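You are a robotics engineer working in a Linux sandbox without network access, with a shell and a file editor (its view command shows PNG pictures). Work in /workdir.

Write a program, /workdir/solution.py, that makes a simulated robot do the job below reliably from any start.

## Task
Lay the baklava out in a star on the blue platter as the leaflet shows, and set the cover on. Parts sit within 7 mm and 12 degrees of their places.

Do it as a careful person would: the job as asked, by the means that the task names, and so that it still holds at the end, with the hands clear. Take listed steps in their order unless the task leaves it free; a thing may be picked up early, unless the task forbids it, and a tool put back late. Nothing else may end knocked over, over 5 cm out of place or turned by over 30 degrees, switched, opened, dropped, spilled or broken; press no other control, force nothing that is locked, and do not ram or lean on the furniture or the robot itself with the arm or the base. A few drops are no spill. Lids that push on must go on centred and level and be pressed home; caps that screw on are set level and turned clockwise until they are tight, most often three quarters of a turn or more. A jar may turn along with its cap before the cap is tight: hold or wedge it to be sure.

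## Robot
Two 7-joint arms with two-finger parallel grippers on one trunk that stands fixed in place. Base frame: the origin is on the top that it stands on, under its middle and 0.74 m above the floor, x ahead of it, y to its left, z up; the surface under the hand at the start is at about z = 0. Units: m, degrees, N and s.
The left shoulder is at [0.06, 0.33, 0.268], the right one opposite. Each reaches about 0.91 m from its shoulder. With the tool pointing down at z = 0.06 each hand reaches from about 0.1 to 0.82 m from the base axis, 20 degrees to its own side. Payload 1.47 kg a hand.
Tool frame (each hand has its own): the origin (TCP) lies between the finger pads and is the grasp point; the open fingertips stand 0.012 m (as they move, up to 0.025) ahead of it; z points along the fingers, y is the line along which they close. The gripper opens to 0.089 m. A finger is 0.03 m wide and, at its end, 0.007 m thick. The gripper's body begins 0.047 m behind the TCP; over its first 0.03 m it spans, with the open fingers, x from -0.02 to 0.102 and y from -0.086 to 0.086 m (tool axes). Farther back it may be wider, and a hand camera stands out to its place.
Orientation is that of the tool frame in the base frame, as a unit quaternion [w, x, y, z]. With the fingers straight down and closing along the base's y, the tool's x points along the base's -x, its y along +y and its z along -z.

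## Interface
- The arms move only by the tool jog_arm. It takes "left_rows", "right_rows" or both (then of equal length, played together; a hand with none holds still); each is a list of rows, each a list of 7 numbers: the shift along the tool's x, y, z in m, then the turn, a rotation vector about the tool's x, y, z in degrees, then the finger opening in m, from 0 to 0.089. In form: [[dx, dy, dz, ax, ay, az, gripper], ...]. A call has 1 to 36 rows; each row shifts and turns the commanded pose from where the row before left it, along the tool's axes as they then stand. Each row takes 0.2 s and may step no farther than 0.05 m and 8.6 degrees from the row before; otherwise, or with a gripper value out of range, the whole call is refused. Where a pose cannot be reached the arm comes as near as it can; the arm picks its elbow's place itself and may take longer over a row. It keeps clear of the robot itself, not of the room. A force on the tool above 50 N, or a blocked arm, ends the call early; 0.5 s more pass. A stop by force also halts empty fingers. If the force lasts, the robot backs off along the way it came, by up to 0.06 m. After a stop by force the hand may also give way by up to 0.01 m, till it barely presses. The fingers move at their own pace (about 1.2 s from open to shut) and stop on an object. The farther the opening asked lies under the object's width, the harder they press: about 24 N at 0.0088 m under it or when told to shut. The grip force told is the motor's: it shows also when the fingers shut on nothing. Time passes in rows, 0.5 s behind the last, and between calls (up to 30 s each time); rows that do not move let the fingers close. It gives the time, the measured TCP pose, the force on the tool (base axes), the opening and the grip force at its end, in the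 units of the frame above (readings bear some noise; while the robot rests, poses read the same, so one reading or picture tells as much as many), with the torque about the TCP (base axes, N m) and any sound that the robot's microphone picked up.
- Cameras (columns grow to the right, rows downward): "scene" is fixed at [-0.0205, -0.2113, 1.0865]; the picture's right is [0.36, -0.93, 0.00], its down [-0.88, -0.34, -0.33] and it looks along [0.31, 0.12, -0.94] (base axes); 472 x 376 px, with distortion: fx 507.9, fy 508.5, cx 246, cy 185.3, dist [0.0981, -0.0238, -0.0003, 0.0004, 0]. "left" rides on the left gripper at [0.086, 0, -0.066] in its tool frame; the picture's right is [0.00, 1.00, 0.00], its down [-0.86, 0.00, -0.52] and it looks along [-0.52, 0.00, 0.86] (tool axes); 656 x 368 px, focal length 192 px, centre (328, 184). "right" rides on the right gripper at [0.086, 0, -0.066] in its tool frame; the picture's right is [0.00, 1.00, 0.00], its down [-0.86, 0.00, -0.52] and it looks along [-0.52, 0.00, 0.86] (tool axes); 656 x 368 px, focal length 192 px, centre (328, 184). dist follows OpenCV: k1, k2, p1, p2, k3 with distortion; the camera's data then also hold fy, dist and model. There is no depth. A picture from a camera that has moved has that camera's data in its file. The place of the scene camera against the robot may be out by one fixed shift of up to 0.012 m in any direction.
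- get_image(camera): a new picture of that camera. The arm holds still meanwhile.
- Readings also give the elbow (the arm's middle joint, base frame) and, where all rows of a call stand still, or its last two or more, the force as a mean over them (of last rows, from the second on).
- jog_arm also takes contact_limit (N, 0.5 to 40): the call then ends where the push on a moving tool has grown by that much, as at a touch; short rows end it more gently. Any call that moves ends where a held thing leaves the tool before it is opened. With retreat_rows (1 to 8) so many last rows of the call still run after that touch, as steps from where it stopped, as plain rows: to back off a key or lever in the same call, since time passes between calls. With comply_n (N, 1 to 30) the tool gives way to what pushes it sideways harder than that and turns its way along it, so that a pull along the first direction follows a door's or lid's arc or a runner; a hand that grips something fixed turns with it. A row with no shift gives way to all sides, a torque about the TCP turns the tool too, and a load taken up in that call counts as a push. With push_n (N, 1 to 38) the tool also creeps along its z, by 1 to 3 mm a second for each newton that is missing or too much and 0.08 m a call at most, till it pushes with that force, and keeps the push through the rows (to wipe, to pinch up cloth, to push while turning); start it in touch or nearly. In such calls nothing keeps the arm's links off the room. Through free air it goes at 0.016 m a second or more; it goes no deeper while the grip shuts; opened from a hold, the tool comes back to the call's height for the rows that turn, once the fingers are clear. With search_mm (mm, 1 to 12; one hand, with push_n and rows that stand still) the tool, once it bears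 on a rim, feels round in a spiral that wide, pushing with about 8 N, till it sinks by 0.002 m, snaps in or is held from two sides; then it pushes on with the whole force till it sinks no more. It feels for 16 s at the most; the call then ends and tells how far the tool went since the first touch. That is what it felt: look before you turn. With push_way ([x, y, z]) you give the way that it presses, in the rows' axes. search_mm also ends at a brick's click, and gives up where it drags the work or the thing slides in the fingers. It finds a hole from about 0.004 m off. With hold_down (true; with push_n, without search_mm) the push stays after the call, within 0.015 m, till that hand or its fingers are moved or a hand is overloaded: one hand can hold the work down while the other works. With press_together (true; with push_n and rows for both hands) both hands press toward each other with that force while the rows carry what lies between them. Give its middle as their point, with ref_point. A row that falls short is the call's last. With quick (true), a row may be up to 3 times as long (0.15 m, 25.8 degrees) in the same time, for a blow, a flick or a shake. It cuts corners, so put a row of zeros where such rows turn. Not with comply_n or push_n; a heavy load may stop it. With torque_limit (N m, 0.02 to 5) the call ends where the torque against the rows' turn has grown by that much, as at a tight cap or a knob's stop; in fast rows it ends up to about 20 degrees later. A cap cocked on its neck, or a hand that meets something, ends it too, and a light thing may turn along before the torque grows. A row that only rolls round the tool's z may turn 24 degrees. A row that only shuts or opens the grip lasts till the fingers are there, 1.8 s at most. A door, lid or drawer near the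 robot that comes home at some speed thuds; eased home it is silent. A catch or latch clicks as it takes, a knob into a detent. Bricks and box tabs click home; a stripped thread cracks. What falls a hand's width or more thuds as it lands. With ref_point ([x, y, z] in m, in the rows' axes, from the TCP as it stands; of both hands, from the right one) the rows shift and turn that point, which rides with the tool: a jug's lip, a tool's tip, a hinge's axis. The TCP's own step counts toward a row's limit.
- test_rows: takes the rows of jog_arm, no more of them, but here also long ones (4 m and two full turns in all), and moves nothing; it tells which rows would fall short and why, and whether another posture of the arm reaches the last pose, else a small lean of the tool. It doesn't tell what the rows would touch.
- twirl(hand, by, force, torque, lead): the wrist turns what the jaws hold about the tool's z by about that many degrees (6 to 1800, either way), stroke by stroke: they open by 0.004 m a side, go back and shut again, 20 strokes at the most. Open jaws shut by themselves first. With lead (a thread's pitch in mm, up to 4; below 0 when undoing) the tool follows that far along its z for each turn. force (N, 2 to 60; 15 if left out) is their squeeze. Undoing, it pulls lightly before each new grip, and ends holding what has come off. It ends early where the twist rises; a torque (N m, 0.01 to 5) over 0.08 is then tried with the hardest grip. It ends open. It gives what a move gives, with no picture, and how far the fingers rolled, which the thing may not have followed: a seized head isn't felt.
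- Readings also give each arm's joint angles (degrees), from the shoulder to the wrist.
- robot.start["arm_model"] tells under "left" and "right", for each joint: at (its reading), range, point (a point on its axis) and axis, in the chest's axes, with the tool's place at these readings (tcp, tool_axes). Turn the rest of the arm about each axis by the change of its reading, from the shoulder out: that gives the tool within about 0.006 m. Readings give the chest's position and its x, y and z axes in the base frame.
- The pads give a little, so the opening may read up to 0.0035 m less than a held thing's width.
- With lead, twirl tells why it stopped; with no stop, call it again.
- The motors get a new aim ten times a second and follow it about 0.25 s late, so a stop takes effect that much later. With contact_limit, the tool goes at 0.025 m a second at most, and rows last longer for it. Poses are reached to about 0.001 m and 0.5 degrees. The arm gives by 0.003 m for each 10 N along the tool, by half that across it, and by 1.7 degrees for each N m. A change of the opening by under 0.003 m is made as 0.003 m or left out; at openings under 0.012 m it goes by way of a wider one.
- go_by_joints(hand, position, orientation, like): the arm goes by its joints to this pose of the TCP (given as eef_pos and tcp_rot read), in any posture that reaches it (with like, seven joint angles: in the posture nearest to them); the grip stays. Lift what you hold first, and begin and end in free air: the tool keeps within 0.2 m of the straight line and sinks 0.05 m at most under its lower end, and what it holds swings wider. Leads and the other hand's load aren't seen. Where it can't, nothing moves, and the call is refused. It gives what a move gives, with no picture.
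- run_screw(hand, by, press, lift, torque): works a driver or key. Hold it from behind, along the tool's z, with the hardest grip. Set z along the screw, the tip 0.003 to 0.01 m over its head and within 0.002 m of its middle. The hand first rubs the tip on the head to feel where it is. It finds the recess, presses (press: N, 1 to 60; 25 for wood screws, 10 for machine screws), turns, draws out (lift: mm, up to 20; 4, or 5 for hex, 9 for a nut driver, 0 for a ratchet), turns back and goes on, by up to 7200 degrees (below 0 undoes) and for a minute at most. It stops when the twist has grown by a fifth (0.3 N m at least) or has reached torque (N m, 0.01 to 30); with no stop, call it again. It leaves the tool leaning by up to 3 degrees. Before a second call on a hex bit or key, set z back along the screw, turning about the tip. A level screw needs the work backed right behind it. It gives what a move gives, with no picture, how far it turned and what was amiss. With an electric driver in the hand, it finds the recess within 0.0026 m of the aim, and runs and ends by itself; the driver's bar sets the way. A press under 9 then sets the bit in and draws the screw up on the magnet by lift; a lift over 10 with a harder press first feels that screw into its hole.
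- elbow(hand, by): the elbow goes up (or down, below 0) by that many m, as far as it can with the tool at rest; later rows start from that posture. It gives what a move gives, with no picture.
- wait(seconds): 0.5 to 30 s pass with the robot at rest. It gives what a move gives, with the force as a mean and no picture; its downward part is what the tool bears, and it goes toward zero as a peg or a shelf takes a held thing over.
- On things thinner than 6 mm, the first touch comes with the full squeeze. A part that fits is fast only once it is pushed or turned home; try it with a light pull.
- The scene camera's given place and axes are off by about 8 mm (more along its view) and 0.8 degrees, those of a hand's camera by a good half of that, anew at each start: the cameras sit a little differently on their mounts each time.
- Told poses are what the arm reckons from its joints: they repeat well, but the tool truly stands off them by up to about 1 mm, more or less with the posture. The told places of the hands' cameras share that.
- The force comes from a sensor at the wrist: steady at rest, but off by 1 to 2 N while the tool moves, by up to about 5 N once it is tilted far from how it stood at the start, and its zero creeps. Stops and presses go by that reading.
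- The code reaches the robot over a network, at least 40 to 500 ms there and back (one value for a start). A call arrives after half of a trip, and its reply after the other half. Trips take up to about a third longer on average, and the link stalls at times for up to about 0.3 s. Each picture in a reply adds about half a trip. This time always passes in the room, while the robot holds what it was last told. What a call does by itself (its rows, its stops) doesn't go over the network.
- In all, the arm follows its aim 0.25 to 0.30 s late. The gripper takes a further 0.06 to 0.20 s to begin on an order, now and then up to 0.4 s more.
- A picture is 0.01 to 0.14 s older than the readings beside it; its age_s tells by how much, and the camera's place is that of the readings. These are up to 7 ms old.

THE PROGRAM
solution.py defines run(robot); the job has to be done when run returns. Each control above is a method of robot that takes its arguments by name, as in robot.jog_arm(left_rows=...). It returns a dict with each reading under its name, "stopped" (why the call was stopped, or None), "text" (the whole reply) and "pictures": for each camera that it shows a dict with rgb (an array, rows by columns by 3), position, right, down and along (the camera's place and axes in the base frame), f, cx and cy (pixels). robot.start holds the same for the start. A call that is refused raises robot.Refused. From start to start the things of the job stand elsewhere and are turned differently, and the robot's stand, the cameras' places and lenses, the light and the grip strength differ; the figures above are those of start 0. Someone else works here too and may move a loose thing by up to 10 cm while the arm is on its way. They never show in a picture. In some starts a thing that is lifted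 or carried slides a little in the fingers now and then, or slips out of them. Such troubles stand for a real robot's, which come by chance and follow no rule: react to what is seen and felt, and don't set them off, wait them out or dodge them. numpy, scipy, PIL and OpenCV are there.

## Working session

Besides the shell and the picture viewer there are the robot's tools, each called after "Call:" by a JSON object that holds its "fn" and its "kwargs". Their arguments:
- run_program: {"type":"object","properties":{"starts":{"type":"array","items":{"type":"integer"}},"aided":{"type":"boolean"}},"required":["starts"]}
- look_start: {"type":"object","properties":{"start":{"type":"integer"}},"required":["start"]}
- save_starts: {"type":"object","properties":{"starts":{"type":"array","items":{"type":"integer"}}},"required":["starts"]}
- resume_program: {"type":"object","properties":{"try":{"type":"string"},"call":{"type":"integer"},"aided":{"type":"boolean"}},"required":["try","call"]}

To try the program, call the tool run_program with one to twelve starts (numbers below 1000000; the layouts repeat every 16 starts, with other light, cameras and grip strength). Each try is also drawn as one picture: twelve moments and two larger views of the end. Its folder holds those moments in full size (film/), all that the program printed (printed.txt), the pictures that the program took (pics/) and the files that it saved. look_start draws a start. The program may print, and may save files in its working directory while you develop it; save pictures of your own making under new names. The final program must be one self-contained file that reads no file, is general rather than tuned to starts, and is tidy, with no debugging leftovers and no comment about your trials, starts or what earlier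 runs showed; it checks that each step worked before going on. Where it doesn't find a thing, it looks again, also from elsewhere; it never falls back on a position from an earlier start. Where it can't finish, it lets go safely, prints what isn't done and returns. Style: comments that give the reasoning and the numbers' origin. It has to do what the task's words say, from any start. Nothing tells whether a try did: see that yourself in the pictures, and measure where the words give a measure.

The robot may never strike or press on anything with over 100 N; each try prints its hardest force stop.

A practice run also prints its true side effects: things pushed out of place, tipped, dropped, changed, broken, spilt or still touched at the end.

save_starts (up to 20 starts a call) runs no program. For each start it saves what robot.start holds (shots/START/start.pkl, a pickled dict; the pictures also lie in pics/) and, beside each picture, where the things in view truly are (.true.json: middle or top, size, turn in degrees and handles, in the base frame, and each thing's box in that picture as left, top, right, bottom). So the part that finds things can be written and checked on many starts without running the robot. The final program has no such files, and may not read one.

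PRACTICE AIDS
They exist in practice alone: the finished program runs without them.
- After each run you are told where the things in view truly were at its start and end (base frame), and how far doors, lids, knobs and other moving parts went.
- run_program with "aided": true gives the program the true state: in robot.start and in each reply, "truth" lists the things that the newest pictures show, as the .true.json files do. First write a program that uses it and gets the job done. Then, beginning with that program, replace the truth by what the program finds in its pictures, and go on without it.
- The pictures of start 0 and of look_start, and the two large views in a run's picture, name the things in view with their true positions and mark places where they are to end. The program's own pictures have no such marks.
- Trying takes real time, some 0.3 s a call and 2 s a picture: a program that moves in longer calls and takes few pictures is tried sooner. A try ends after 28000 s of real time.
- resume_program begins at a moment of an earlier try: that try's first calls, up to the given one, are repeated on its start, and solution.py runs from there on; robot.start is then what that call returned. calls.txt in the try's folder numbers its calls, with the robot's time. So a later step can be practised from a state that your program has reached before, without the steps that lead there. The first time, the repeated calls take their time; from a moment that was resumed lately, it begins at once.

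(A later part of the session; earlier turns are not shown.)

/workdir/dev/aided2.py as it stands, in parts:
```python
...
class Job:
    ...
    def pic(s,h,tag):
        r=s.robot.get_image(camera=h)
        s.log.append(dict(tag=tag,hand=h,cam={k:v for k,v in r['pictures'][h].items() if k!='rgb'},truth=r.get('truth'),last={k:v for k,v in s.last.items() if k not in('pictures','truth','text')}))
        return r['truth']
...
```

```bash
cd /workdir && cat dev/kin.py dev/mont.py dev/hist.py dev/base.py; ls runs/011_start1 runs/011_start1/pics | head -40
```

```text
from scipy.optimize import least_squares
class Kin:
    def __init__(s,start,h):
        m=start['arm_model'][h]; s.at=np.array(m['at']); s.rng=np.array(m['range']); c=np.array(start['chest position'])
        s.pt=np.array(m['point'])+c; s.ax=np.array(m['axis']); s.ax/=np.linalg.norm(s.ax,axis=1)[:,None]; s.tcp=np.array(m['tcp'])+c; s.R=np.array(m['tool_axes']).T
    def fk(s,q):
        Rs=Rot.from_rotvec(s.ax*np.radians(np.array(q)-s.at)[:,None]).as_matrix()
        R=np.eye(3); t=np.zeros(3); P=[];A=[]
        for i in range(7):
            P.append(R@s.pt[i]+t); A.append(R@s.ax[i])
            t=t+R@(s.pt[i]-Rs[i]@s.pt[i]); R=R@Rs[i]
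        return R@s.tcp+t,R@s.R,np.array(P),np.array(A)
    def ik(s,p,R,q0,w=0.0005):
        def f(q):
            a,b,_,_=s.fk(q); return np.r_[(a-p)*1000,Rot.from_matrix(R.T@b).as_rotvec(degrees=True)*3,w*(q-q0)]
        r=least_squares(f,np.clip(q0,s.rng[:,0]+2,s.rng[:,1]-2),bounds=(s.rng[:,0]+1,s.rng[:,1]-1))
        return r.x,np.linalg.norm(r.fun[:6])
import sys,glob,cv2,numpy as np
d=sys.argv[1]; a=int(sys.argv[2]); n=int(sys.argv[3]); cols=int(sys.argv[4]) if len(sys.argv)>4 else 3
fs=[f for f in sorted(glob.glob(d+'/pics/*.png')) if '/000_' not in f][a:a+n]
ims=[]
for f in fs:
    i=cv2.resize(cv2.imread(f),(656,368)); cv2.putText(i,f.split('/')[-1],(5,360),0,0.5,(0,255,255)); ims.append(i)
while len(ims)%cols: ims.append(ims[0]*0)
cv2.imwrite('tmp/a.png',np.vstack([np.hstack(ims[i:i+cols]) for i in range(0,len(ims),cols)]))
import pickle,sys,numpy as np
log,calls=pickle.load(open(sys.argv[1]+'/log.pkl','rb'))[:2]
t0,t1=float(sys.argv[2]),float(sys.argv[3]); name=sys.argv[4]; h=sys.argv[5] if len(sys.argv)>5 else 'left'
for c in calls:
    if t0<=c['time']<=t1: print(c['time'],c[h+'_eef_pos'],c[h+'_force'],c[h+'_finger_gap'],c[h+'_grip_force'],[(t['centre'],t['yaw'],t['tilt']) for t in c.get('truth',[]) if name in t['name']])
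import numpy as np, cv2, pickle, time, os
from scipy.spatial.transform import Rotation as Rot
np.set_printoptions(precision=4, suppress=True, linewidth=160)
def q2R(q): return Rot.from_quat([q[1],q[2],q[3],q[0]]).as_matrix()
def R2q(R):
    q=Rot.from_matrix(R).as_quat(); return [float(q[3]),float(q[0]),float(q[1]),float(q[2])]
DOWN=np.diag([-1.,1,-1])
def Rz(d): return Rot.from_euler('z',d,degrees=True).as_matrix()
def Ry(d): return Rot.from_euler('y',d,degrees=True).as_matrix()
def Rx(d): return Rot.from_euler('x',d,degrees=True).as_matrix()
def down(yaw=0,pitch=0): return Rz(yaw)@Ry(pitch)@DOWN
class Bot:
    def __init__(s,robot):
        s.r=robot; s.last=robot.start; s.g={'left':0.089,'right':0.089}; s.log=[]
    def pose(s,h): return np.array(s.last[h+'_eef_pos']), q2R(s.last[h+'_tcp_rot'])
    def rows(s,h,p,R,g=None,step=0.04,turn=8.0):
        p0,R0=s.pose(h); p=np.array(p,float)
        if g is not None: s.g[h]=g
        rv=Rot.from_matrix(R0.T@R).as_rotvec(degrees=True)
        n=int(max(1,np.ceil(np.linalg.norm(p-p0)/step),np.ceil(np.linalg.norm(rv)/turn)))
        out=[];Rc=R0
        for i in range(n):
            out.append([float(v) for v in (*(Rc.T@(p-p0)/n),*(rv/n),s.g[h])])
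            Rc=Rc@Rot.from_rotvec(rv/n,degrees=True).as_matrix()
        return out
    def move(s,h,p,R,g=None,step=0.04,turn=8.0,quiet=False,**kw):
        rows=s.rows(h,p,R,g,step,turn)
        for i in range(0,len(rows),36):
            s.last=s.r.jog_arm(**{h+'_rows':rows[i:i+36]},**kw)
            if s.last['stopped']: break
        p1,R1=s.pose(h)
        if not quiet: print('move',h,'t',s.last['time'],np.array(p),'err mm',((p1-p)*1000).round(1),'deg',Rot.from_matrix(R.T@R1).as_rotvec(degrees=True).round(2),'F',s.last[h+'_force'],'gap',s.last[h+'_finger_gap'],s.last[h+'_grip_force'],s.last[h+'_joint angles'],s.last['stopped'],list(s.last.get('pictures',{})))
        return s.last
    def grip(s,h,g,n=1):
        s.g[h]=g
        s.last=s.r.jog_arm(**{h+'_rows':[[0,0,0,0,0,0,g]]*n})
        print('grip',h,g,'t',s.last['time'],'gap',s.last[h+'_finger_gap'],'force',s.last[h+'_grip_force'],s.last[h+'_force'],s.last['stopped'])
        return s.last
    def pic(s,c,tag=''):
        r=s.r.get_image(camera=c); r=dict(r); r['tag']=tag; r['prev']={k:v for k,v in s.last.items() if k!='pictures'}; s.log.append(r); return r
    def save(s): pickle.dump(s.log,open('log.pkl','wb'))
runs/011_start1:
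calls.txt
film
film.png
log.pkl
pics
printed.txt
solution.py

runs/011_start1/pics:
000_left.json
000_left.png
000_right.json
000_right.png
000_scene.json
000_scene.png
007_right.json
007_right.png
010_right.json
010_right.png
012_right.json
012_right.png
015_right.json
015_right.png
020_left.json
020_left.png
023_left.json
023_left.png
025_left.json
025_left.png
028_left.json
028_left.png
030_left.json
030_left.png
034_left.json
034_left.png
036_left.json
036_left.png
042_left.json
042_left.png
```

```bash
cd /workdir && python dev/mont.py runs/011_start1 0 15 3 && cat runs/011_start1/pics/030_left.json; python -c "
import pickle
log,calls=pickle.load(open('runs/011_start1/log.pkl','rb'))
print([l['tag'] for l in log])
print(log[8]['cam']); 
for t in log[8]['truth']: print(t)
print(log[8]['last'])
"
```

```text
{"position": [0.3101, 0.146, 0.2679], "right": [-1.0, 0.0005, -0.0036], "down": [-0.0014, 0.8564, 0.5163], "along": [0.0033, 0.5163, -0.8564], "f": 191.5, "cx": 328.0, "cy": 184.0, "age_s": 0.041}['wide', 'calib', 'calib', 'calib', 'wide', 'calib', 'calib', 'calib', 'survey', 'hover', 'around', 'over', 'placed', 'hover', 'over', 'placed', 'hover', 'lifted', 'over', 'placed', 'hover', 'around', 'over', 'placed', 'hover', 'over', 'placed', 'hover', 'lifted', 'over', 'placed', 'hover', 'around', 'over', 'placed', 'hover', 'over', 'placed', 'hover', 'over', 'lost', 'hover', 'around', 'over', 'placed', 'hover', 'survey', 'hover', 'lifted', 'over', 'placed', 'hover', 'around', 'over', 'placed', 'hover', 'over', 'placed', 'final', 'coverwide', 'coverhover', 'covergrip', 'coverlift', 'coverover', 'coverdone']
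{'position': array([0.3101, 0.146 , 0.2679]), 'right': array([-1.0e+00,  5.0e-04, -3.6e-03]), 'down': array([-0.0014,  0.8564,  0.5163]), 'along': array([ 0.0033,  0.5163, -0.8564]), 'f': 191.5, 'cx': 328.0, 'cy': 184.0, 'age_s': 0.041}
{'name': 'six-sided platter', 'centre': [0.341, -0.098, 0.009], 'size': [0.274, 0.237, 0.018], 'yaw': -92.0, 'tilt': 0, 'foot_top_z': [0.0, 0.018]}
{'name': 'pistachio baklava', 'centre': [0.187, 0.323, 0.017], 'size': [0.066, 0.039, 0.026], 'yaw': -62.0, 'tilt': 0, 'foot_top_z': [0.004, 0.03]}
{'name': 'pistachio baklava', 'centre': [0.184, 0.244, 0.017], 'size': [0.066, 0.039, 0.026], 'yaw': -62.0, 'tilt': 0, 'foot_top_z': [0.004, 0.03]}
{'name': 'pistachio baklava', 'centre': [0.181, 0.165, 0.017], 'size': [0.066, 0.039, 0.026], 'yaw': -62.0, 'tilt': 0, 'foot_top_z': [0.004, 0.03]}
{'name': 'pistachio baklava', 'centre': [0.255, 0.32, 0.017], 'size': [0.066, 0.039, 0.026], 'yaw': -62.0, 'tilt': 0, 'foot_top_z': [0.004, 0.03]}
{'name': 'pistachio baklava', 'centre': [0.252, 0.241, 0.017], 'size': [0.066, 0.039, 0.026], 'yaw': -62.0, 'tilt': 0, 'foot_top_z': [0.004, 0.03]}
{'name': 'pistachio baklava', 'centre': [0.249, 0.162, 0.017], 'size': [0.066, 0.039, 0.026], 'yaw': -62.0, 'tilt': 0, 'foot_top_z': [0.004, 0.03]}
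{'name': 'walnut baklava', 'centre': [0.323, 0.317, 0.017], 'size': [0.066, 0.039, 0.026], 'yaw': -62.0, 'tilt': 0, 'foot_top_z': [0.004, 0.03]}
{'name': 'chocolate baklava', 'centre': [0.391, 0.314, 0.017], 'size': [0.066, 0.039, 0.026], 'yaw': -62.0, 'tilt': 0, 'foot_top_z': [0.004, 0.03]}
{'name': 'walnut baklava', 'centre': [0.32, 0.238, 0.017], 'size': [0.066, 0.039, 0.026], 'yaw': -62.0, 'tilt': 0, 'foot_top_z': [0.004, 0.03]}
{'name': 'chocolate baklava', 'centre': [0.388, 0.235, 0.017], 'size': [0.066, 0.039, 0.026], 'yaw': -62.0, 'tilt': 0, 'foot_top_z': [0.004, 0.03]}
{'name': 'walnut baklava', 'centre': [0.316, 0.159, 0.017], 'size': [0.066, 0.039, 0.026], 'yaw': -62.0, 'tilt': 0, 'foot_top_z': [0.004, 0.03]}
{'name': 'chocolate baklava', 'centre': [0.384, 0.156, 0.017], 'size': [0.066, 0.039, 0.026], 'yaw': -62.0, 'tilt': 0, 'foot_top_z': [0.004, 0.03]}
{'name': 'platter cover', 'centre': [0.367, -0.414, 0.042], 'size': [0.25, 0.216, 0.083], 'yaw': 177.0, 'tilt': 0, 'foot_top_z': [0.0, 0.083]}
{'name': 'baklava tray', 'centre': [0.286, 0.24, 0.006], 'size': [0.27, 0.3, 0.012], 'yaw': -92.0, 'tilt': 0, 'foot_top_z': [0.0, 0.012]}
{'name': 'bag of almonds', 'centre': [0.593, -0.526, 0.095], 'size': [0.135, 0.051, 0.19], 'yaw': -102.0, 'tilt': 0, 'foot_top_z': [0.0, 0.19]}
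{'stopped': None, 'time': 47.9, 'left_eef_pos': [0.3098, 0.2325, 0.2012], 'left_tcp_rot': [-0.002, 0.708, -0.707, 0.001], 'left_force': [-0.1, -0.1, 0.0], 'left_wrist_torque': [0.02, -0.03, -0.01], 'left_finger_gap': 0.0888, 'left_grip_force': 0.1, 'left_joint angles': [23.8, -40.6, -2.1, 156.0, -1.7, 64.6, -67.0], 'left_elbow': [-0.077, 0.3928, 0.525], 'right_eef_pos': [0.3605, -0.5595, 0.2404], 'right_tcp_rot': [0.0, 0.82, 0.573, 0.001], 'right_force': [-0.1, 0.0, -0.1], 'right_wrist_torque': [0.0, -0.01, 0.0], 'right_finger_gap': 0.0888, 'right_grip_force': 0.1, 'right_joint angles': [-26.8, -18.4, -9.7, 133.3, -3.2, 64.8, -104.5], 'right_elbow': [0.017, -0.3179, 0.5619], "left joints allow a turn about the tool's z of": [180.0, -290.0], 'chest position': [0.0001, -0.0, 0.268], 'chest axes': [[1.0, 0.0001, 0.0], [-0.0001, 1.0, 0.0], [0.0, 0.0, 1.0]]}
```

View /workdir/tmp/a.png

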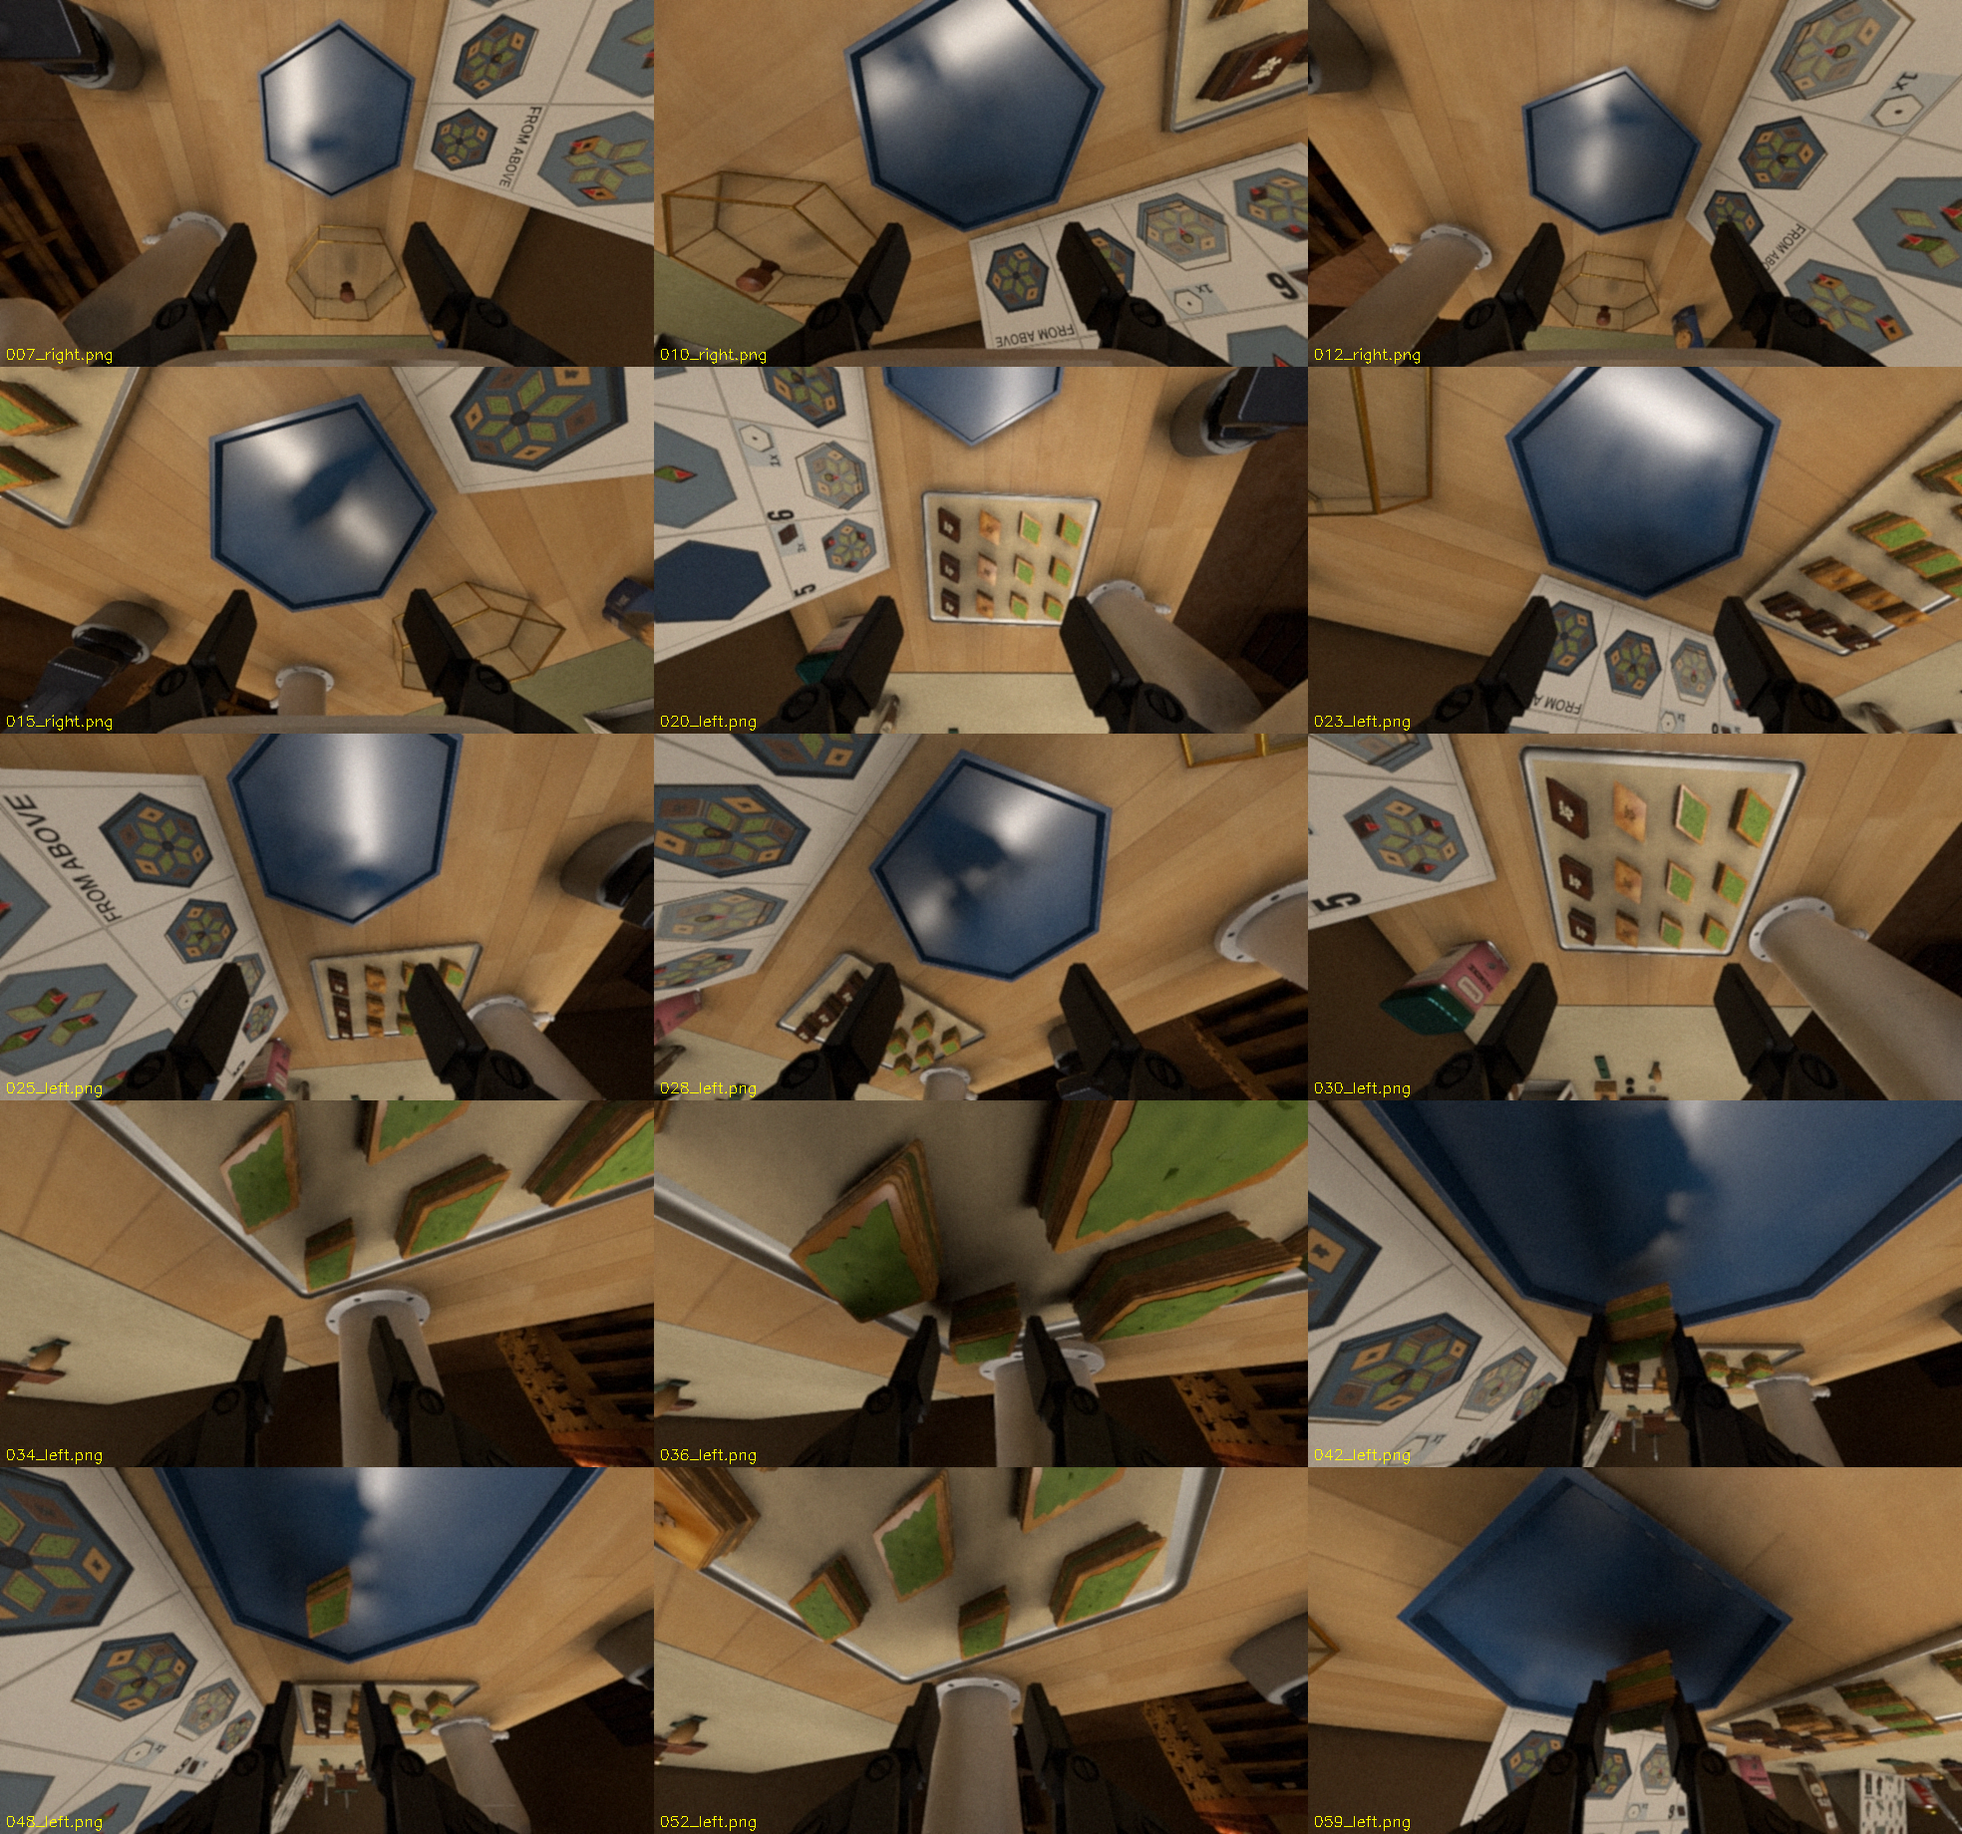

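```bash
cd /workdir && cat > dev/data.py <<'E'
import pickle,glob,cv2,numpy as np
np.set_printoptions(precision=4, suppress=True, linewidth=170)
RUNS=['008_start0','011_start1','011_start2','011_start3','011_start4','011_start5','011_start8','011_start10','008_start12','011_start14']
def load(run,tags=None,hand=None):
    log=pickle.load(open(f'/workdir/runs/{run}/log.pkl','rb'))[0]
    fs=[f for f in sorted(glob.glob(f'/workdir/runs/{run}/pics/*.png')) if '/000_' not in f]
    assert len(fs)==len(log),(run,len(fs),len(log))
    out=[]
    for l,f in zip(log,fs):
        if (tags is None or l['tag'] in tags) and hand in (None,l['hand']):
            l['file']=f; l['pic']=dict(l['cam'],rgb=cv2.imread(f)[...,::-1].copy()); l['run']=run; out.append(l)
    return out
def find(T,name): return [np.r_[t['centre'][:2],t['yaw'],t['foot_top_z'][0],t['tilt']] for t in T if name in t['name']]
def mont(ims,cols=3,name='/workdir/tmp/a.png'):
    ims=[np.ascontiguousarray(i) for i in ims]
    while len(ims)%cols: ims.append(ims[0]*0)
    cv2.imwrite(name,np.vstack([np.hstack(ims[i:i+cols]) for i in range(0,len(ims),cols)])[...,::-1])
E
cd dev && python -c "
from data import *
ims=[]
for r in RUNS:
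    L=load(r,['survey']); ims.append(L[0]['pic']['rgb'])
for r in RUNS:
    L=load(r,['final']); 
    if L and len(ims)<18: ims.append(L[0]['pic']['rgb'])
mont(ims)
"
```

```text
(no output)
```

View /workdir/tmp/a.png

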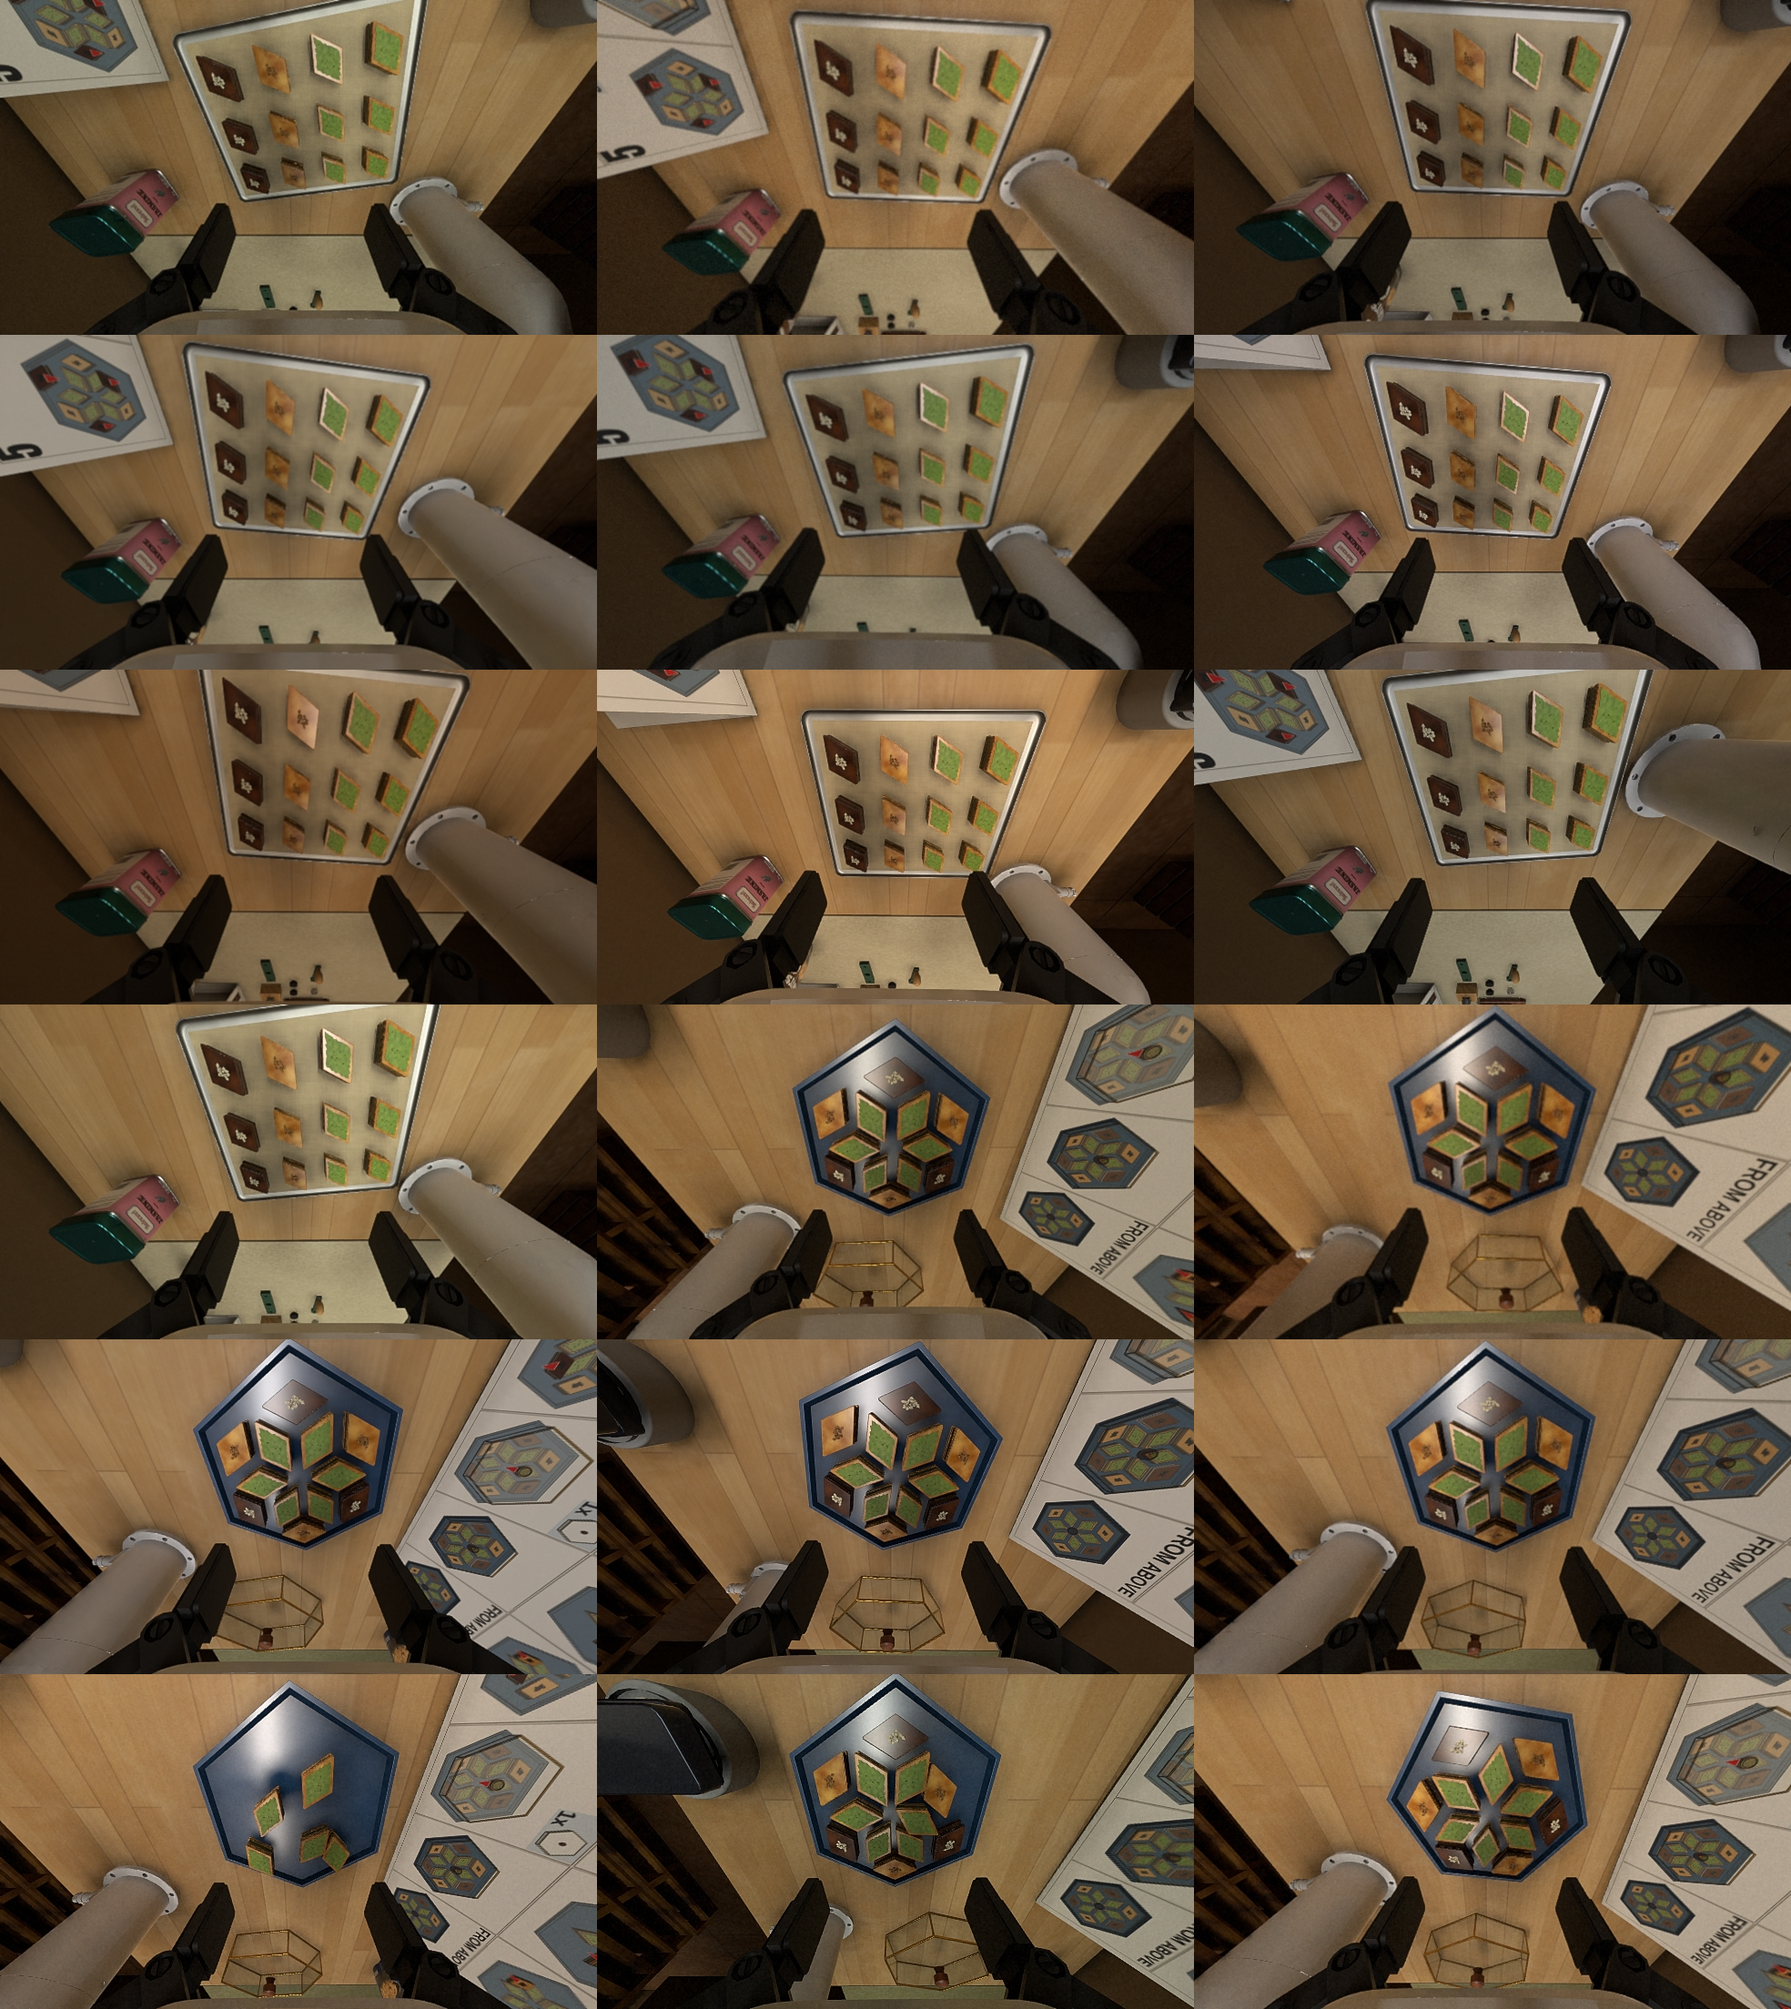

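```bash
cd /workdir && grep -h -B1 "SLID" runs/011_*/printed.txt runs/008*/printed.txt | grep held; grep -h "MOVED" runs/011_*/printed.txt runs/008*/printed.txt; python dev/hist.py runs/008_start12 280 300 chocolate; cd dev; python -c "
from data import *
from scipy.spatial.transform import Rotation as Rot
for r in RUNS:
  for h in ('left','right'):
    l=load(r,['calib'],h)[0]; R=Rot.from_quat(l['last'][h+'_tcp_rot'],scalar_first=True).as_matrix(); c=l['cam']
    print(r,h,R.T@(c['position']-l['last'][h+'_eef_pos']),R.T@c['along'],c['f'],c['cx'],c['cy'],[k for k in c])
"
```

```text
  held err [0.1 0.1] 0.0 [0.039 0.   ]
  held err [-0.9 -0.9] 0.0 [0.04 0.  ]
  held err [-0.8 -0.7] 0.0 [0.04 0.  ]
  held err [-1.8 -0.9] 0.0 [0.04 0.  ]
  held err [-1.2 -1.1] 0.0 [0.038 0.   ]
  held err [-0.2 -0.7] 0.0 [0.038 0.   ]
  held err [ 0.3 -1. ] 0.0 [0.027 0.   ]
  MOVED piece [  0.384   0.156 -62.      0.004   0.   ] [  0.367   0.181 -63.      0.004   0.   ]
  MOVED piece [  0.292   0.175 -64.      0.004   0.   ] [  0.261   0.221 -64.      0.004   0.   ]
  MOVED piece [  0.195   0.152 -51.      0.004   0.   ] [  0.262   0.163 -51.      0.004   0.   ]
281.1 [0.4199, -0.0063, 0.0444] [-0.2, 0.0, 0.1] 0.0344 5.1 [([0.376, 0.434, 0.017], -55.0, 0), ([0.42, -0.006, 0.026], -117.0, 0), ([0.274, -0.014, 0.02], -57.0, 0)]
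283.2 [0.4202, -0.0063, 0.0383] [-0.3, -0.4, 0.9] 0.0344 4.3 [([0.376, 0.434, 0.017], -55.0, 0), ([0.42, -0.006, 0.02], -117.0, 0), ([0.274, -0.014, 0.02], -57.0, 0)]
284.4 [0.4202, -0.0062, 0.0383] [-0.4, -0.5, 0.8] 0.0392 0.1 [([0.376, 0.434, 0.017], -55.0, 0), ([0.42, -0.006, 0.02], -117.0, 0), ([0.274, -0.014, 0.02], -57.0, 0)]
285.8 [0.4198, -0.0064, 0.0732] [0.2, 0.3, -0.2] 0.0392 0.0 [([0.376, 0.434, 0.017], -55.0, 0), ([0.42, -0.006, 0.02], -117.0, 0), ([0.274, -0.014, 0.02], -57.0, 0)]
287.2 [0.4205, -0.0062, 0.1234] [0.4, 0.2, 0.3] 0.0601 0.1 [([0.376, 0.434, 0.017], -55.0, 0), ([0.42, -0.006, 0.02], -117.0, 0), ([0.274, -0.014, 0.02], -57.0, 0)]
291.9 [0.3765, 0.4346, 0.0942] [0.8, -0.1, -0.4] 0.05 0.0 [([0.376, 0.434, 0.017], -55.0, 0), ([0.42, -0.006, 0.02], -117.0, 0), ([0.274, -0.014, 0.02], -57.0, 0)]
294.2 [0.3768, 0.4343, 0.034] [0.2, 0.4, 0.1] 0.05 0.1 [([0.324, 0.43, 0.021], -82.0, 90), ([0.42, -0.006, 0.02], -117.0, 0), ([0.274, -0.014, 0.02], -57.0, 0)]
295.8 [0.3766, 0.4343, 0.034] [-0.1, 0.2, 0.1] 0.0312 0.1 [([0.324, 0.43, 0.021], -82.0, 90), ([0.42, -0.006, 0.02], -117.0, 0), ([0.274, -0.014, 0.02], -57.0, 0)]
297.7 [0.376, 0.4343, 0.0748] [0.4, 0.1, -0.2] 0.0312 0.1 [([0.324, 0.43, 0.021], -82.0, 90), ([0.42, -0.006, 0.02], -117.0, 0), ([0.274, -0.014, 0.02], -57.0, 0)]
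008_start0 left [ 0.0864  0.0008 -0.0669] [-0.5158 -0.0019  0.8566] 191.5 328.0 184.0 ['position', 'right', 'down', 'along', 'f', 'cx', 'cy', 'age_s']
008_start0 right [ 0.0854  0.0001 -0.066 ] [-0.5181  0.0003  0.8554] 191.5 328.0 184.0 ['position', 'right', 'down', 'along', 'f', 'cx', 'cy', 'age_s']
011_start1 left [ 0.0859 -0.0002 -0.0666] [-0.517  -0.0006  0.856 ] 191.5 328.0 184.0 ['position', 'right', 'down', 'along', 'f', 'cx', 'cy', 'age_s']
011_start1 right [ 0.0859 -0.001  -0.0662] [-0.5185  0.0007  0.8552] 191.5 328.0 184.0 ['position', 'right', 'down', 'along', 'f', 'cx', 'cy', 'age_s']
011_start2 left [ 0.087   0.001  -0.0668] [-0.5164 -0.0059  0.8564] 191.5 328.0 184.0 ['position', 'right', 'down', 'along', 'f', 'cx', 'cy', 'age_s']
011_start2 right [ 0.0866  0.0007 -0.0666] [-0.5176  0.      0.8557] 191.5 328.0 184.0 ['position', 'right', 'down', 'along', 'f', 'cx', 'cy', 'age_s']
011_start3 left [ 0.0861  0.0001 -0.0664] [-0.5168  0.0014  0.8562] 191.5 328.0 184.0 ['position', 'right', 'down', 'along', 'f', 'cx', 'cy', 'age_s']
011_start3 right [ 0.0864 -0.0007 -0.0659] [-0.517   0.0001  0.856 ] 191.5 328.0 184.0 ['position', 'right', 'down', 'along', 'f', 'cx', 'cy', 'age_s']
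011_start4 left [ 0.0858  0.0004 -0.0666] [-0.5173 -0.0028  0.8557] 191.5 328.0 184.0 ['position', 'right', 'down', 'along', 'f', 'cx', 'cy', 'age_s']
011_start4 right [ 0.0857  0.0002 -0.0666] [-0.518  -0.0008  0.8554] 191.5 328.0 184.0 ['position', 'right', 'down', 'along', 'f', 'cx', 'cy', 'age_s']
011_start5 left [ 0.0863  0.0006 -0.0666] [-0.5178 -0.0022  0.8555] 191.5 328.0 184.0 ['position', 'right', 'down', 'along', 'f', 'cx', 'cy', 'age_s']
011_start5 right [ 0.0857  0.0007 -0.0663] [-0.5182 -0.0008  0.8553] 191.5 328.0 184.0 ['position', 'right', 'down', 'along', 'f', 'cx', 'cy', 'age_s']
011_start8 left [ 0.0858 -0.0005 -0.0668] [-0.5183 -0.001   0.8552] 191.5 328.0 184.0 ['position', 'right', 'down', 'along', 'f', 'cx', 'cy', 'age_s']
011_start8 right [ 0.0858 -0.0003 -0.0663] [-0.5168 -0.0002  0.8561] 191.5 328.0 184.0 ['position', 'right', 'down', 'along', 'f', 'cx', 'cy', 'age_s']
011_start10 left [ 0.0865  0.0008 -0.0653] [-0.5201 -0.0014  0.854 ] 191.5 328.0 184.0 ['position', 'right', 'down', 'along', 'f', 'cx', 'cy', 'age_s']
011_start10 right [ 0.0866 -0.0004 -0.0666] [-0.5167  0.0018  0.8561] 191.5 328.0 184.0 ['position', 'right', 'down', 'along', 'f', 'cx', 'cy', 'age_s']
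008_start12 left [ 0.0862  0.0003 -0.0665] [-0.5161 -0.0011  0.8565] 191.5 328.0 184.0 ['position', 'right', 'down', 'along', 'f', 'cx', 'cy', 'age_s']
008_start12 right [ 0.0853 -0.     -0.0667] [-0.517   0.0009  0.8559] 191.5 328.0 184.0 ['position', 'right', 'down', 'along', 'f', 'cx', 'cy', 'age_s']
011_start14 left [ 0.0868  0.0005 -0.0665] [-0.516  -0.0029  0.8566] 191.5 328.0 184.0 ['position', 'right', 'down', 'along', 'f', 'cx', 'cy', 'age_s']
011_start14 right [ 0.0859  0.0003 -0.0666] [-0.5159 -0.0011  0.8566] 191.5 328.0 184.0 ['position', 'right', 'down', 'along', 'f', 'cx', 'cy', 'age_s']
```

```bash
cd /workdir/dev && cat > v0.py <<'E'
import cv2, numpy as np
from scipy.spatial.transform import Rotation as Rot
from scipy.optimize import least_squares
def unit(d): return np.stack([np.cos(np.radians(d)),np.sin(np.radians(d))],-1)
def wrap(a,p=360): return (a+p/2)%p-p/2
class View:
    def __init__(s,pic,mount):
        s.R0=Rot.from_matrix(np.column_stack([pic['right'],pic['down'],pic['along']])).as_matrix(); s.p0=np.array(pic['position']); s.mount=mount
        s.f=pic['f']; s.c=np.array([pic['cx'],pic['cy']])-0.5
        s.rgb=cv2.GaussianBlur(pic['rgb'].astype(np.float32),(0,0),0.6)
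    def project(s,P,mount=None):
        m=s.mount if mount is None else mount
        q=((P-s.p0)@s.R0-m[:3])@Rot.from_rotvec(m[3:],degrees=True).as_matrix()
        return s.c+s.f*q[...,:2]/np.maximum(q[...,2:],1e-3)
    def sample(s,uv,img=None):
        uv=uv.astype(np.float32)
        return cv2.remap(s.rgb if img is None else img,uv,None,cv2.INTER_LINEAR,borderMode=cv2.BORDER_REPLICATE)
def hexpts(pose,ap,z,n=16):
    a=pose[2]+30+60*np.arange(6); t=np.linspace(-.5,.5,n)*ap
    N=unit(a); T=unit(a+90)
    P=pose[:2]+ap*N[:,None]+t[None,:,None]*T[:,None]
    P=P.reshape(-1,2); return np.c_[P,np.zeros(len(P))+z],np.repeat(N,n,0)
def measure(v,pose,reach,ap=0.1185):
    P,N=hexpts(pose,ap,0.018); out=((v.p0[:2]-P[:,:2])*N).sum(1)>0
    P[out,2]=0
    uv=v.project(P); t=v.project(P+1e-3*np.c_[-N[:,1],N[:,0],0*N[:,0]])-uv; t/=np.linalg.norm(t,axis=1)[:,None]
    n=np.c_[-t[:,1],t[:,0]]; n*=np.sign((n*(v.project(P+1e-3*np.c_[N,0*N[:,0]])-uv)).sum(1))[:,None]
    o=np.arange(-reach,reach+.01,0.25)
    c=sum(v.sample(uv[:,None]+o[None,:,None]*n[:,None]+k*t[:,None]) for k in (-2,-1,0,1,2))/5
    w=c[...,0]-c[...,2]; from scipy.ndimage import gaussian_filter1d
    g=gaussian_filter1d(w,3,axis=1,order=1)*4; k=g.argmax(1)
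    ok=(uv>4).all(1)&(uv<[652,225]).all(1)&(g.max(1)>5)&(k>2)&(k<len(o)-3)
    return ok,uv+o[k][:,None]*n,n,P[:,2]
def calib(views,pose,free=False):
    m=views[0].mount; ap=0.1185
    for reach in (14,5):
        M=[measure(v,pose,reach) for v in views]
        def res(x,split=False):
            r=[]
            for v,(ok,q,n,z) in zip(views,M):
                P,_=hexpts(x[:3],x[9] if free else 0.1185,z); r.append(((v.project(P,x[3:9])-q)*n).sum(1)[ok&(z>0)] if not split else np.where(ok,((v.project(P,x[3:9])-q)*n).sum(1),np.nan))
            return r if split else np.r_[np.concatenate(r),x[3:6]/0.01,x[6:9]/1]
        r=least_squares(res,np.r_[pose,m,ap],loss='cauchy',f_scale=0.4,x_scale=[1e-3,1e-3,.3]+[1e-3]*3+[.3]*3+[1e-3])
        pose=r.x[:3]; m[:]=r.x[3:9]; ap=r.x[9]
    return pose,ap,res(r.x,True),M
E
cat > t2.py <<'E'
from data import *
from v0 import *
import warnings; warnings.simplefilter('ignore')
mounts={}
for r in RUNS:
  for h in ('left','right'):
    L=load(r,['calib'],h); t=find(L[0]['truth'],'sided')[0][:3]
    for free in (True,False):
        m=np.zeros(6); V=[View(l['pic'],m) for l in L]
        pose,ap,res,M=calib(V,t.copy(),free)
        print(r,h,((pose-t)*[1e3,1e3,1]).round(1),(m[:3]*1e3).round(1),m[3:].round(2),round(ap*1e3,1),'rms',np.sqrt(np.nanmedian(np.concatenate(res)**2)).round(2))
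    mounts[r,h]=m
    if r==RUNS[1]:
        for e,k in zip(res,M): print(np.nanmedian(e.reshape(6,-1),1).round(2),k[3][::16])
pickle.dump(mounts,open('mounts.pkl','wb'))
E
python t2.py
```

```text
008_start0 left [ 0.  -0.5  0.5] [-2.6 -1.2 -3.2] [-0.04  0.53 -0.27] 117.7 rms 0.1
008_start0 left [-0.1 -0.5  0.6] [-2.7 -1.1 -4.8] [-0.1   0.56 -0.31] 118.5 rms 0.09
008_start0 right [ 0.7 -0.9  0.3] [  1.8  -3.7 -12.1] [-0.43  0.18 -0.1 ] 118.6 rms 0.09
008_start0 right [ 0.7 -0.9  0.4] [  1.8  -3.7 -11.9] [-0.41  0.22 -0.17] 118.5 rms 0.09
011_start1 left [-0.  -0.5  0.3] [-1.7 -1.1  6.4] [ 0.05  0.33 -0.23] 118.5 rms 0.11
011_start1 left [-0.1 -0.5  0.3] [-2.  -1.   6.4] [ 0.09  0.41 -0.23] 118.5 rms 0.03
[0.   0.03 0.01 0.04 0.04 0.  ] [0.018 0.018 0.018 0.018 0.018 0.018]
[ 0.01  0.01  0.02  0.01 -0.01   nan] [0.018 0.018 0.018 0.018 0.018 0.018]
[-0.16  0.15 -0.21   nan -0.26  0.02] [0.018 0.018 0.018 0.018 0.018 0.018]
011_start1 right [-0.2 -1.8  0.4] [-1.   0.3 -1.5] [-0.32  0.08 -0.13] 118.7 rms 0.11
011_start1 right [-0.1 -1.8  0.4] [-0.9  0.3 -1.1] [-0.3   0.05 -0.13] 118.5 rms 0.03
[-0.01 -0.    0.03 -0.17  0.03 -0.02] [0.018 0.018 0.018 0.018 0.018 0.018]
[-0.    0.01  0.03 -0.36  0.    0.  ] [0.018 0.018 0.    0.018 0.018 0.018]
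[-0.02  0.01 -0.09  0.04 -0.23   nan] [0.018 0.018 0.018 0.018 0.018 0.018]
011_start2 left [-0.6 -0.4  0.3] [7.6 2.6 1.4] [ 0.27  0.35 -0.  ] 118.6 rms 0.11
011_start2 left [-0.6 -0.4  0.3] [7.5 2.4 1.5] [0.24 0.35 0.01] 118.5 rms 0.04
011_start2 right [ 0.4  0.7 -0. ] [-1.5 -1.3  1.3] [-0.38 -0.28 -0.1 ] 117.4 rms 0.08
011_start2 right [ 0.2  0.7 -0.1] [-1.6 -1.  -0.7] [-0.35 -0.29  0.03] 118.5 rms 0.02
011_start3 left [-0.  -0.1 -0.5] [ 2.6  2.6 -1.9] [-0.05  0.07  0.29] 118.6 rms 0.04
011_start3 left [-0.  -0.1 -0.5] [ 2.5  2.7 -1.7] [-0.03  0.11  0.29] 118.5 rms 0.02
011_start3 right [ 0.2 -0.4 -0.2] [0.9 1.5 0.6] [ 0.05 -0.26 -0.16] 117.9 rms 0.09
011_start3 right [ 0.1 -0.5 -0.1] [ 0.9  1.8 -0.4] [ 0.11 -0.23 -0.33] 118.5 rms 0.02
011_start4 left [ 0.   0.  -0.3] [ 1.7  6.1 -2. ] [-0.12  0.22 -0.69] 118.5 rms 0.1
011_start4 left [ 0.   0.  -0.3] [ 1.7  6.  -2.1] [-0.16  0.19 -0.67] 118.5 rms 0.11
011_start4 right [ 0.9 -1.1 -0.4] [ 0.  -1.8  1.3] [-0.14  0.07 -0.28] 118.1 rms 0.07
011_start4 right [ 0.9 -1.  -0.5] [-0.  -1.8  0.5] [-0.16  0.06 -0.21] 118.5 rms 0.05
011_start5 left [ 0.  -0.1  0.7] [-4.  -2.7 -5.4] [-0.76 -0.15 -0.12] 118.2 rms 0.08
011_start5 left [-0.  -0.1  0.6] [-4.  -2.7 -6. ] [-0.78 -0.16 -0.07] 118.5 rms 0.03
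011_start5 right [ 0.4 -0.8  0.8] [-1.1 -3.5 -2.7] [ 0.    0.19 -0.36] 118.1 rms 0.07
011_start5 right [ 0.3 -0.8  0.8] [-1.1 -3.4 -3.5] [ 0.01  0.2  -0.38] 118.5 rms 0.04
011_start8 left [0.7 0.7 0.4] [-2.7  0.2  3.9] [ 0.06  0.42 -0.64] 118.0 rms 0.08
011_start8 left [0.6 0.7 0.4] [-2.5  0.1  2.8] [-0.    0.38 -0.63] 118.5 rms 0.05
011_start8 right [ 0.4 -0.3 -0.3] [-1.4  0.7  1.1] [0.04 0.21 0.28] 118.5 rms 0.08
011_start8 right [ 0.4 -0.3 -0.2] [-1.3  0.7  1.1] [0.04 0.21 0.21] 118.5 rms 0.02
011_start10 left [ 1.5  1.6 -0.2] [1.3 2.8 1.3] [ 0.25 -0.53  0.08] 118.1 rms 0.09
011_start10 left [ 1.5  1.5 -0.3] [1.5 2.8 0.5] [ 0.2  -0.57  0.06] 118.5 rms 0.02
011_start10 right [-0.4 -0.5 -0.2] [ 1.   0.2 -1.4] [-0.05  0.09 -0.21] 117.8 rms 0.07
011_start10 right [-0.5 -0.6 -0.2] [ 1.   0.4 -2.7] [-0.03  0.1  -0.23] 118.5 rms 0.02
008_start12 left [0.6 0.1 0.1] [-5.5 -0.3  2.6] [0.5  0.08 0.  ] 118.8 rms 0.08
008_start12 left [0.6 0.1 0.2] [-5.7 -0.4  3.3] [ 0.51  0.14 -0.05] 118.5 rms 0.03
008_start12 right [ 0.8 -1.5  0.1] [ 0.1 -1.8  7.3] [0.04 0.15 0.06] 118.3 rms 0.09
008_start12 right [ 0.8 -1.5  0. ] [ 0.1 -1.6  7. ] [0.08 0.14 0.09] 118.5 rms 0.02
011_start14 left [-0.7  0.5  0.8] [-5.5 -1.4 -3.3] [ 0.32  0.6  -0.37] 118.1 rms 0.07
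011_start14 left [-0.7  0.5  0.7] [-5.2 -1.3 -4. ] [ 0.3   0.52 -0.34] 118.5 rms 0.04
011_start14 right [0.3 0.9 0.6] [-1.8 -2.2 -9.3] [-0.26  0.42  0.31] 118.0 rms 0.06
011_start14 right [0.3 0.9 0.6] [ -1.9  -2.1 -10.3] [-0.27  0.44  0.34] 118.5 rms 0.04
```

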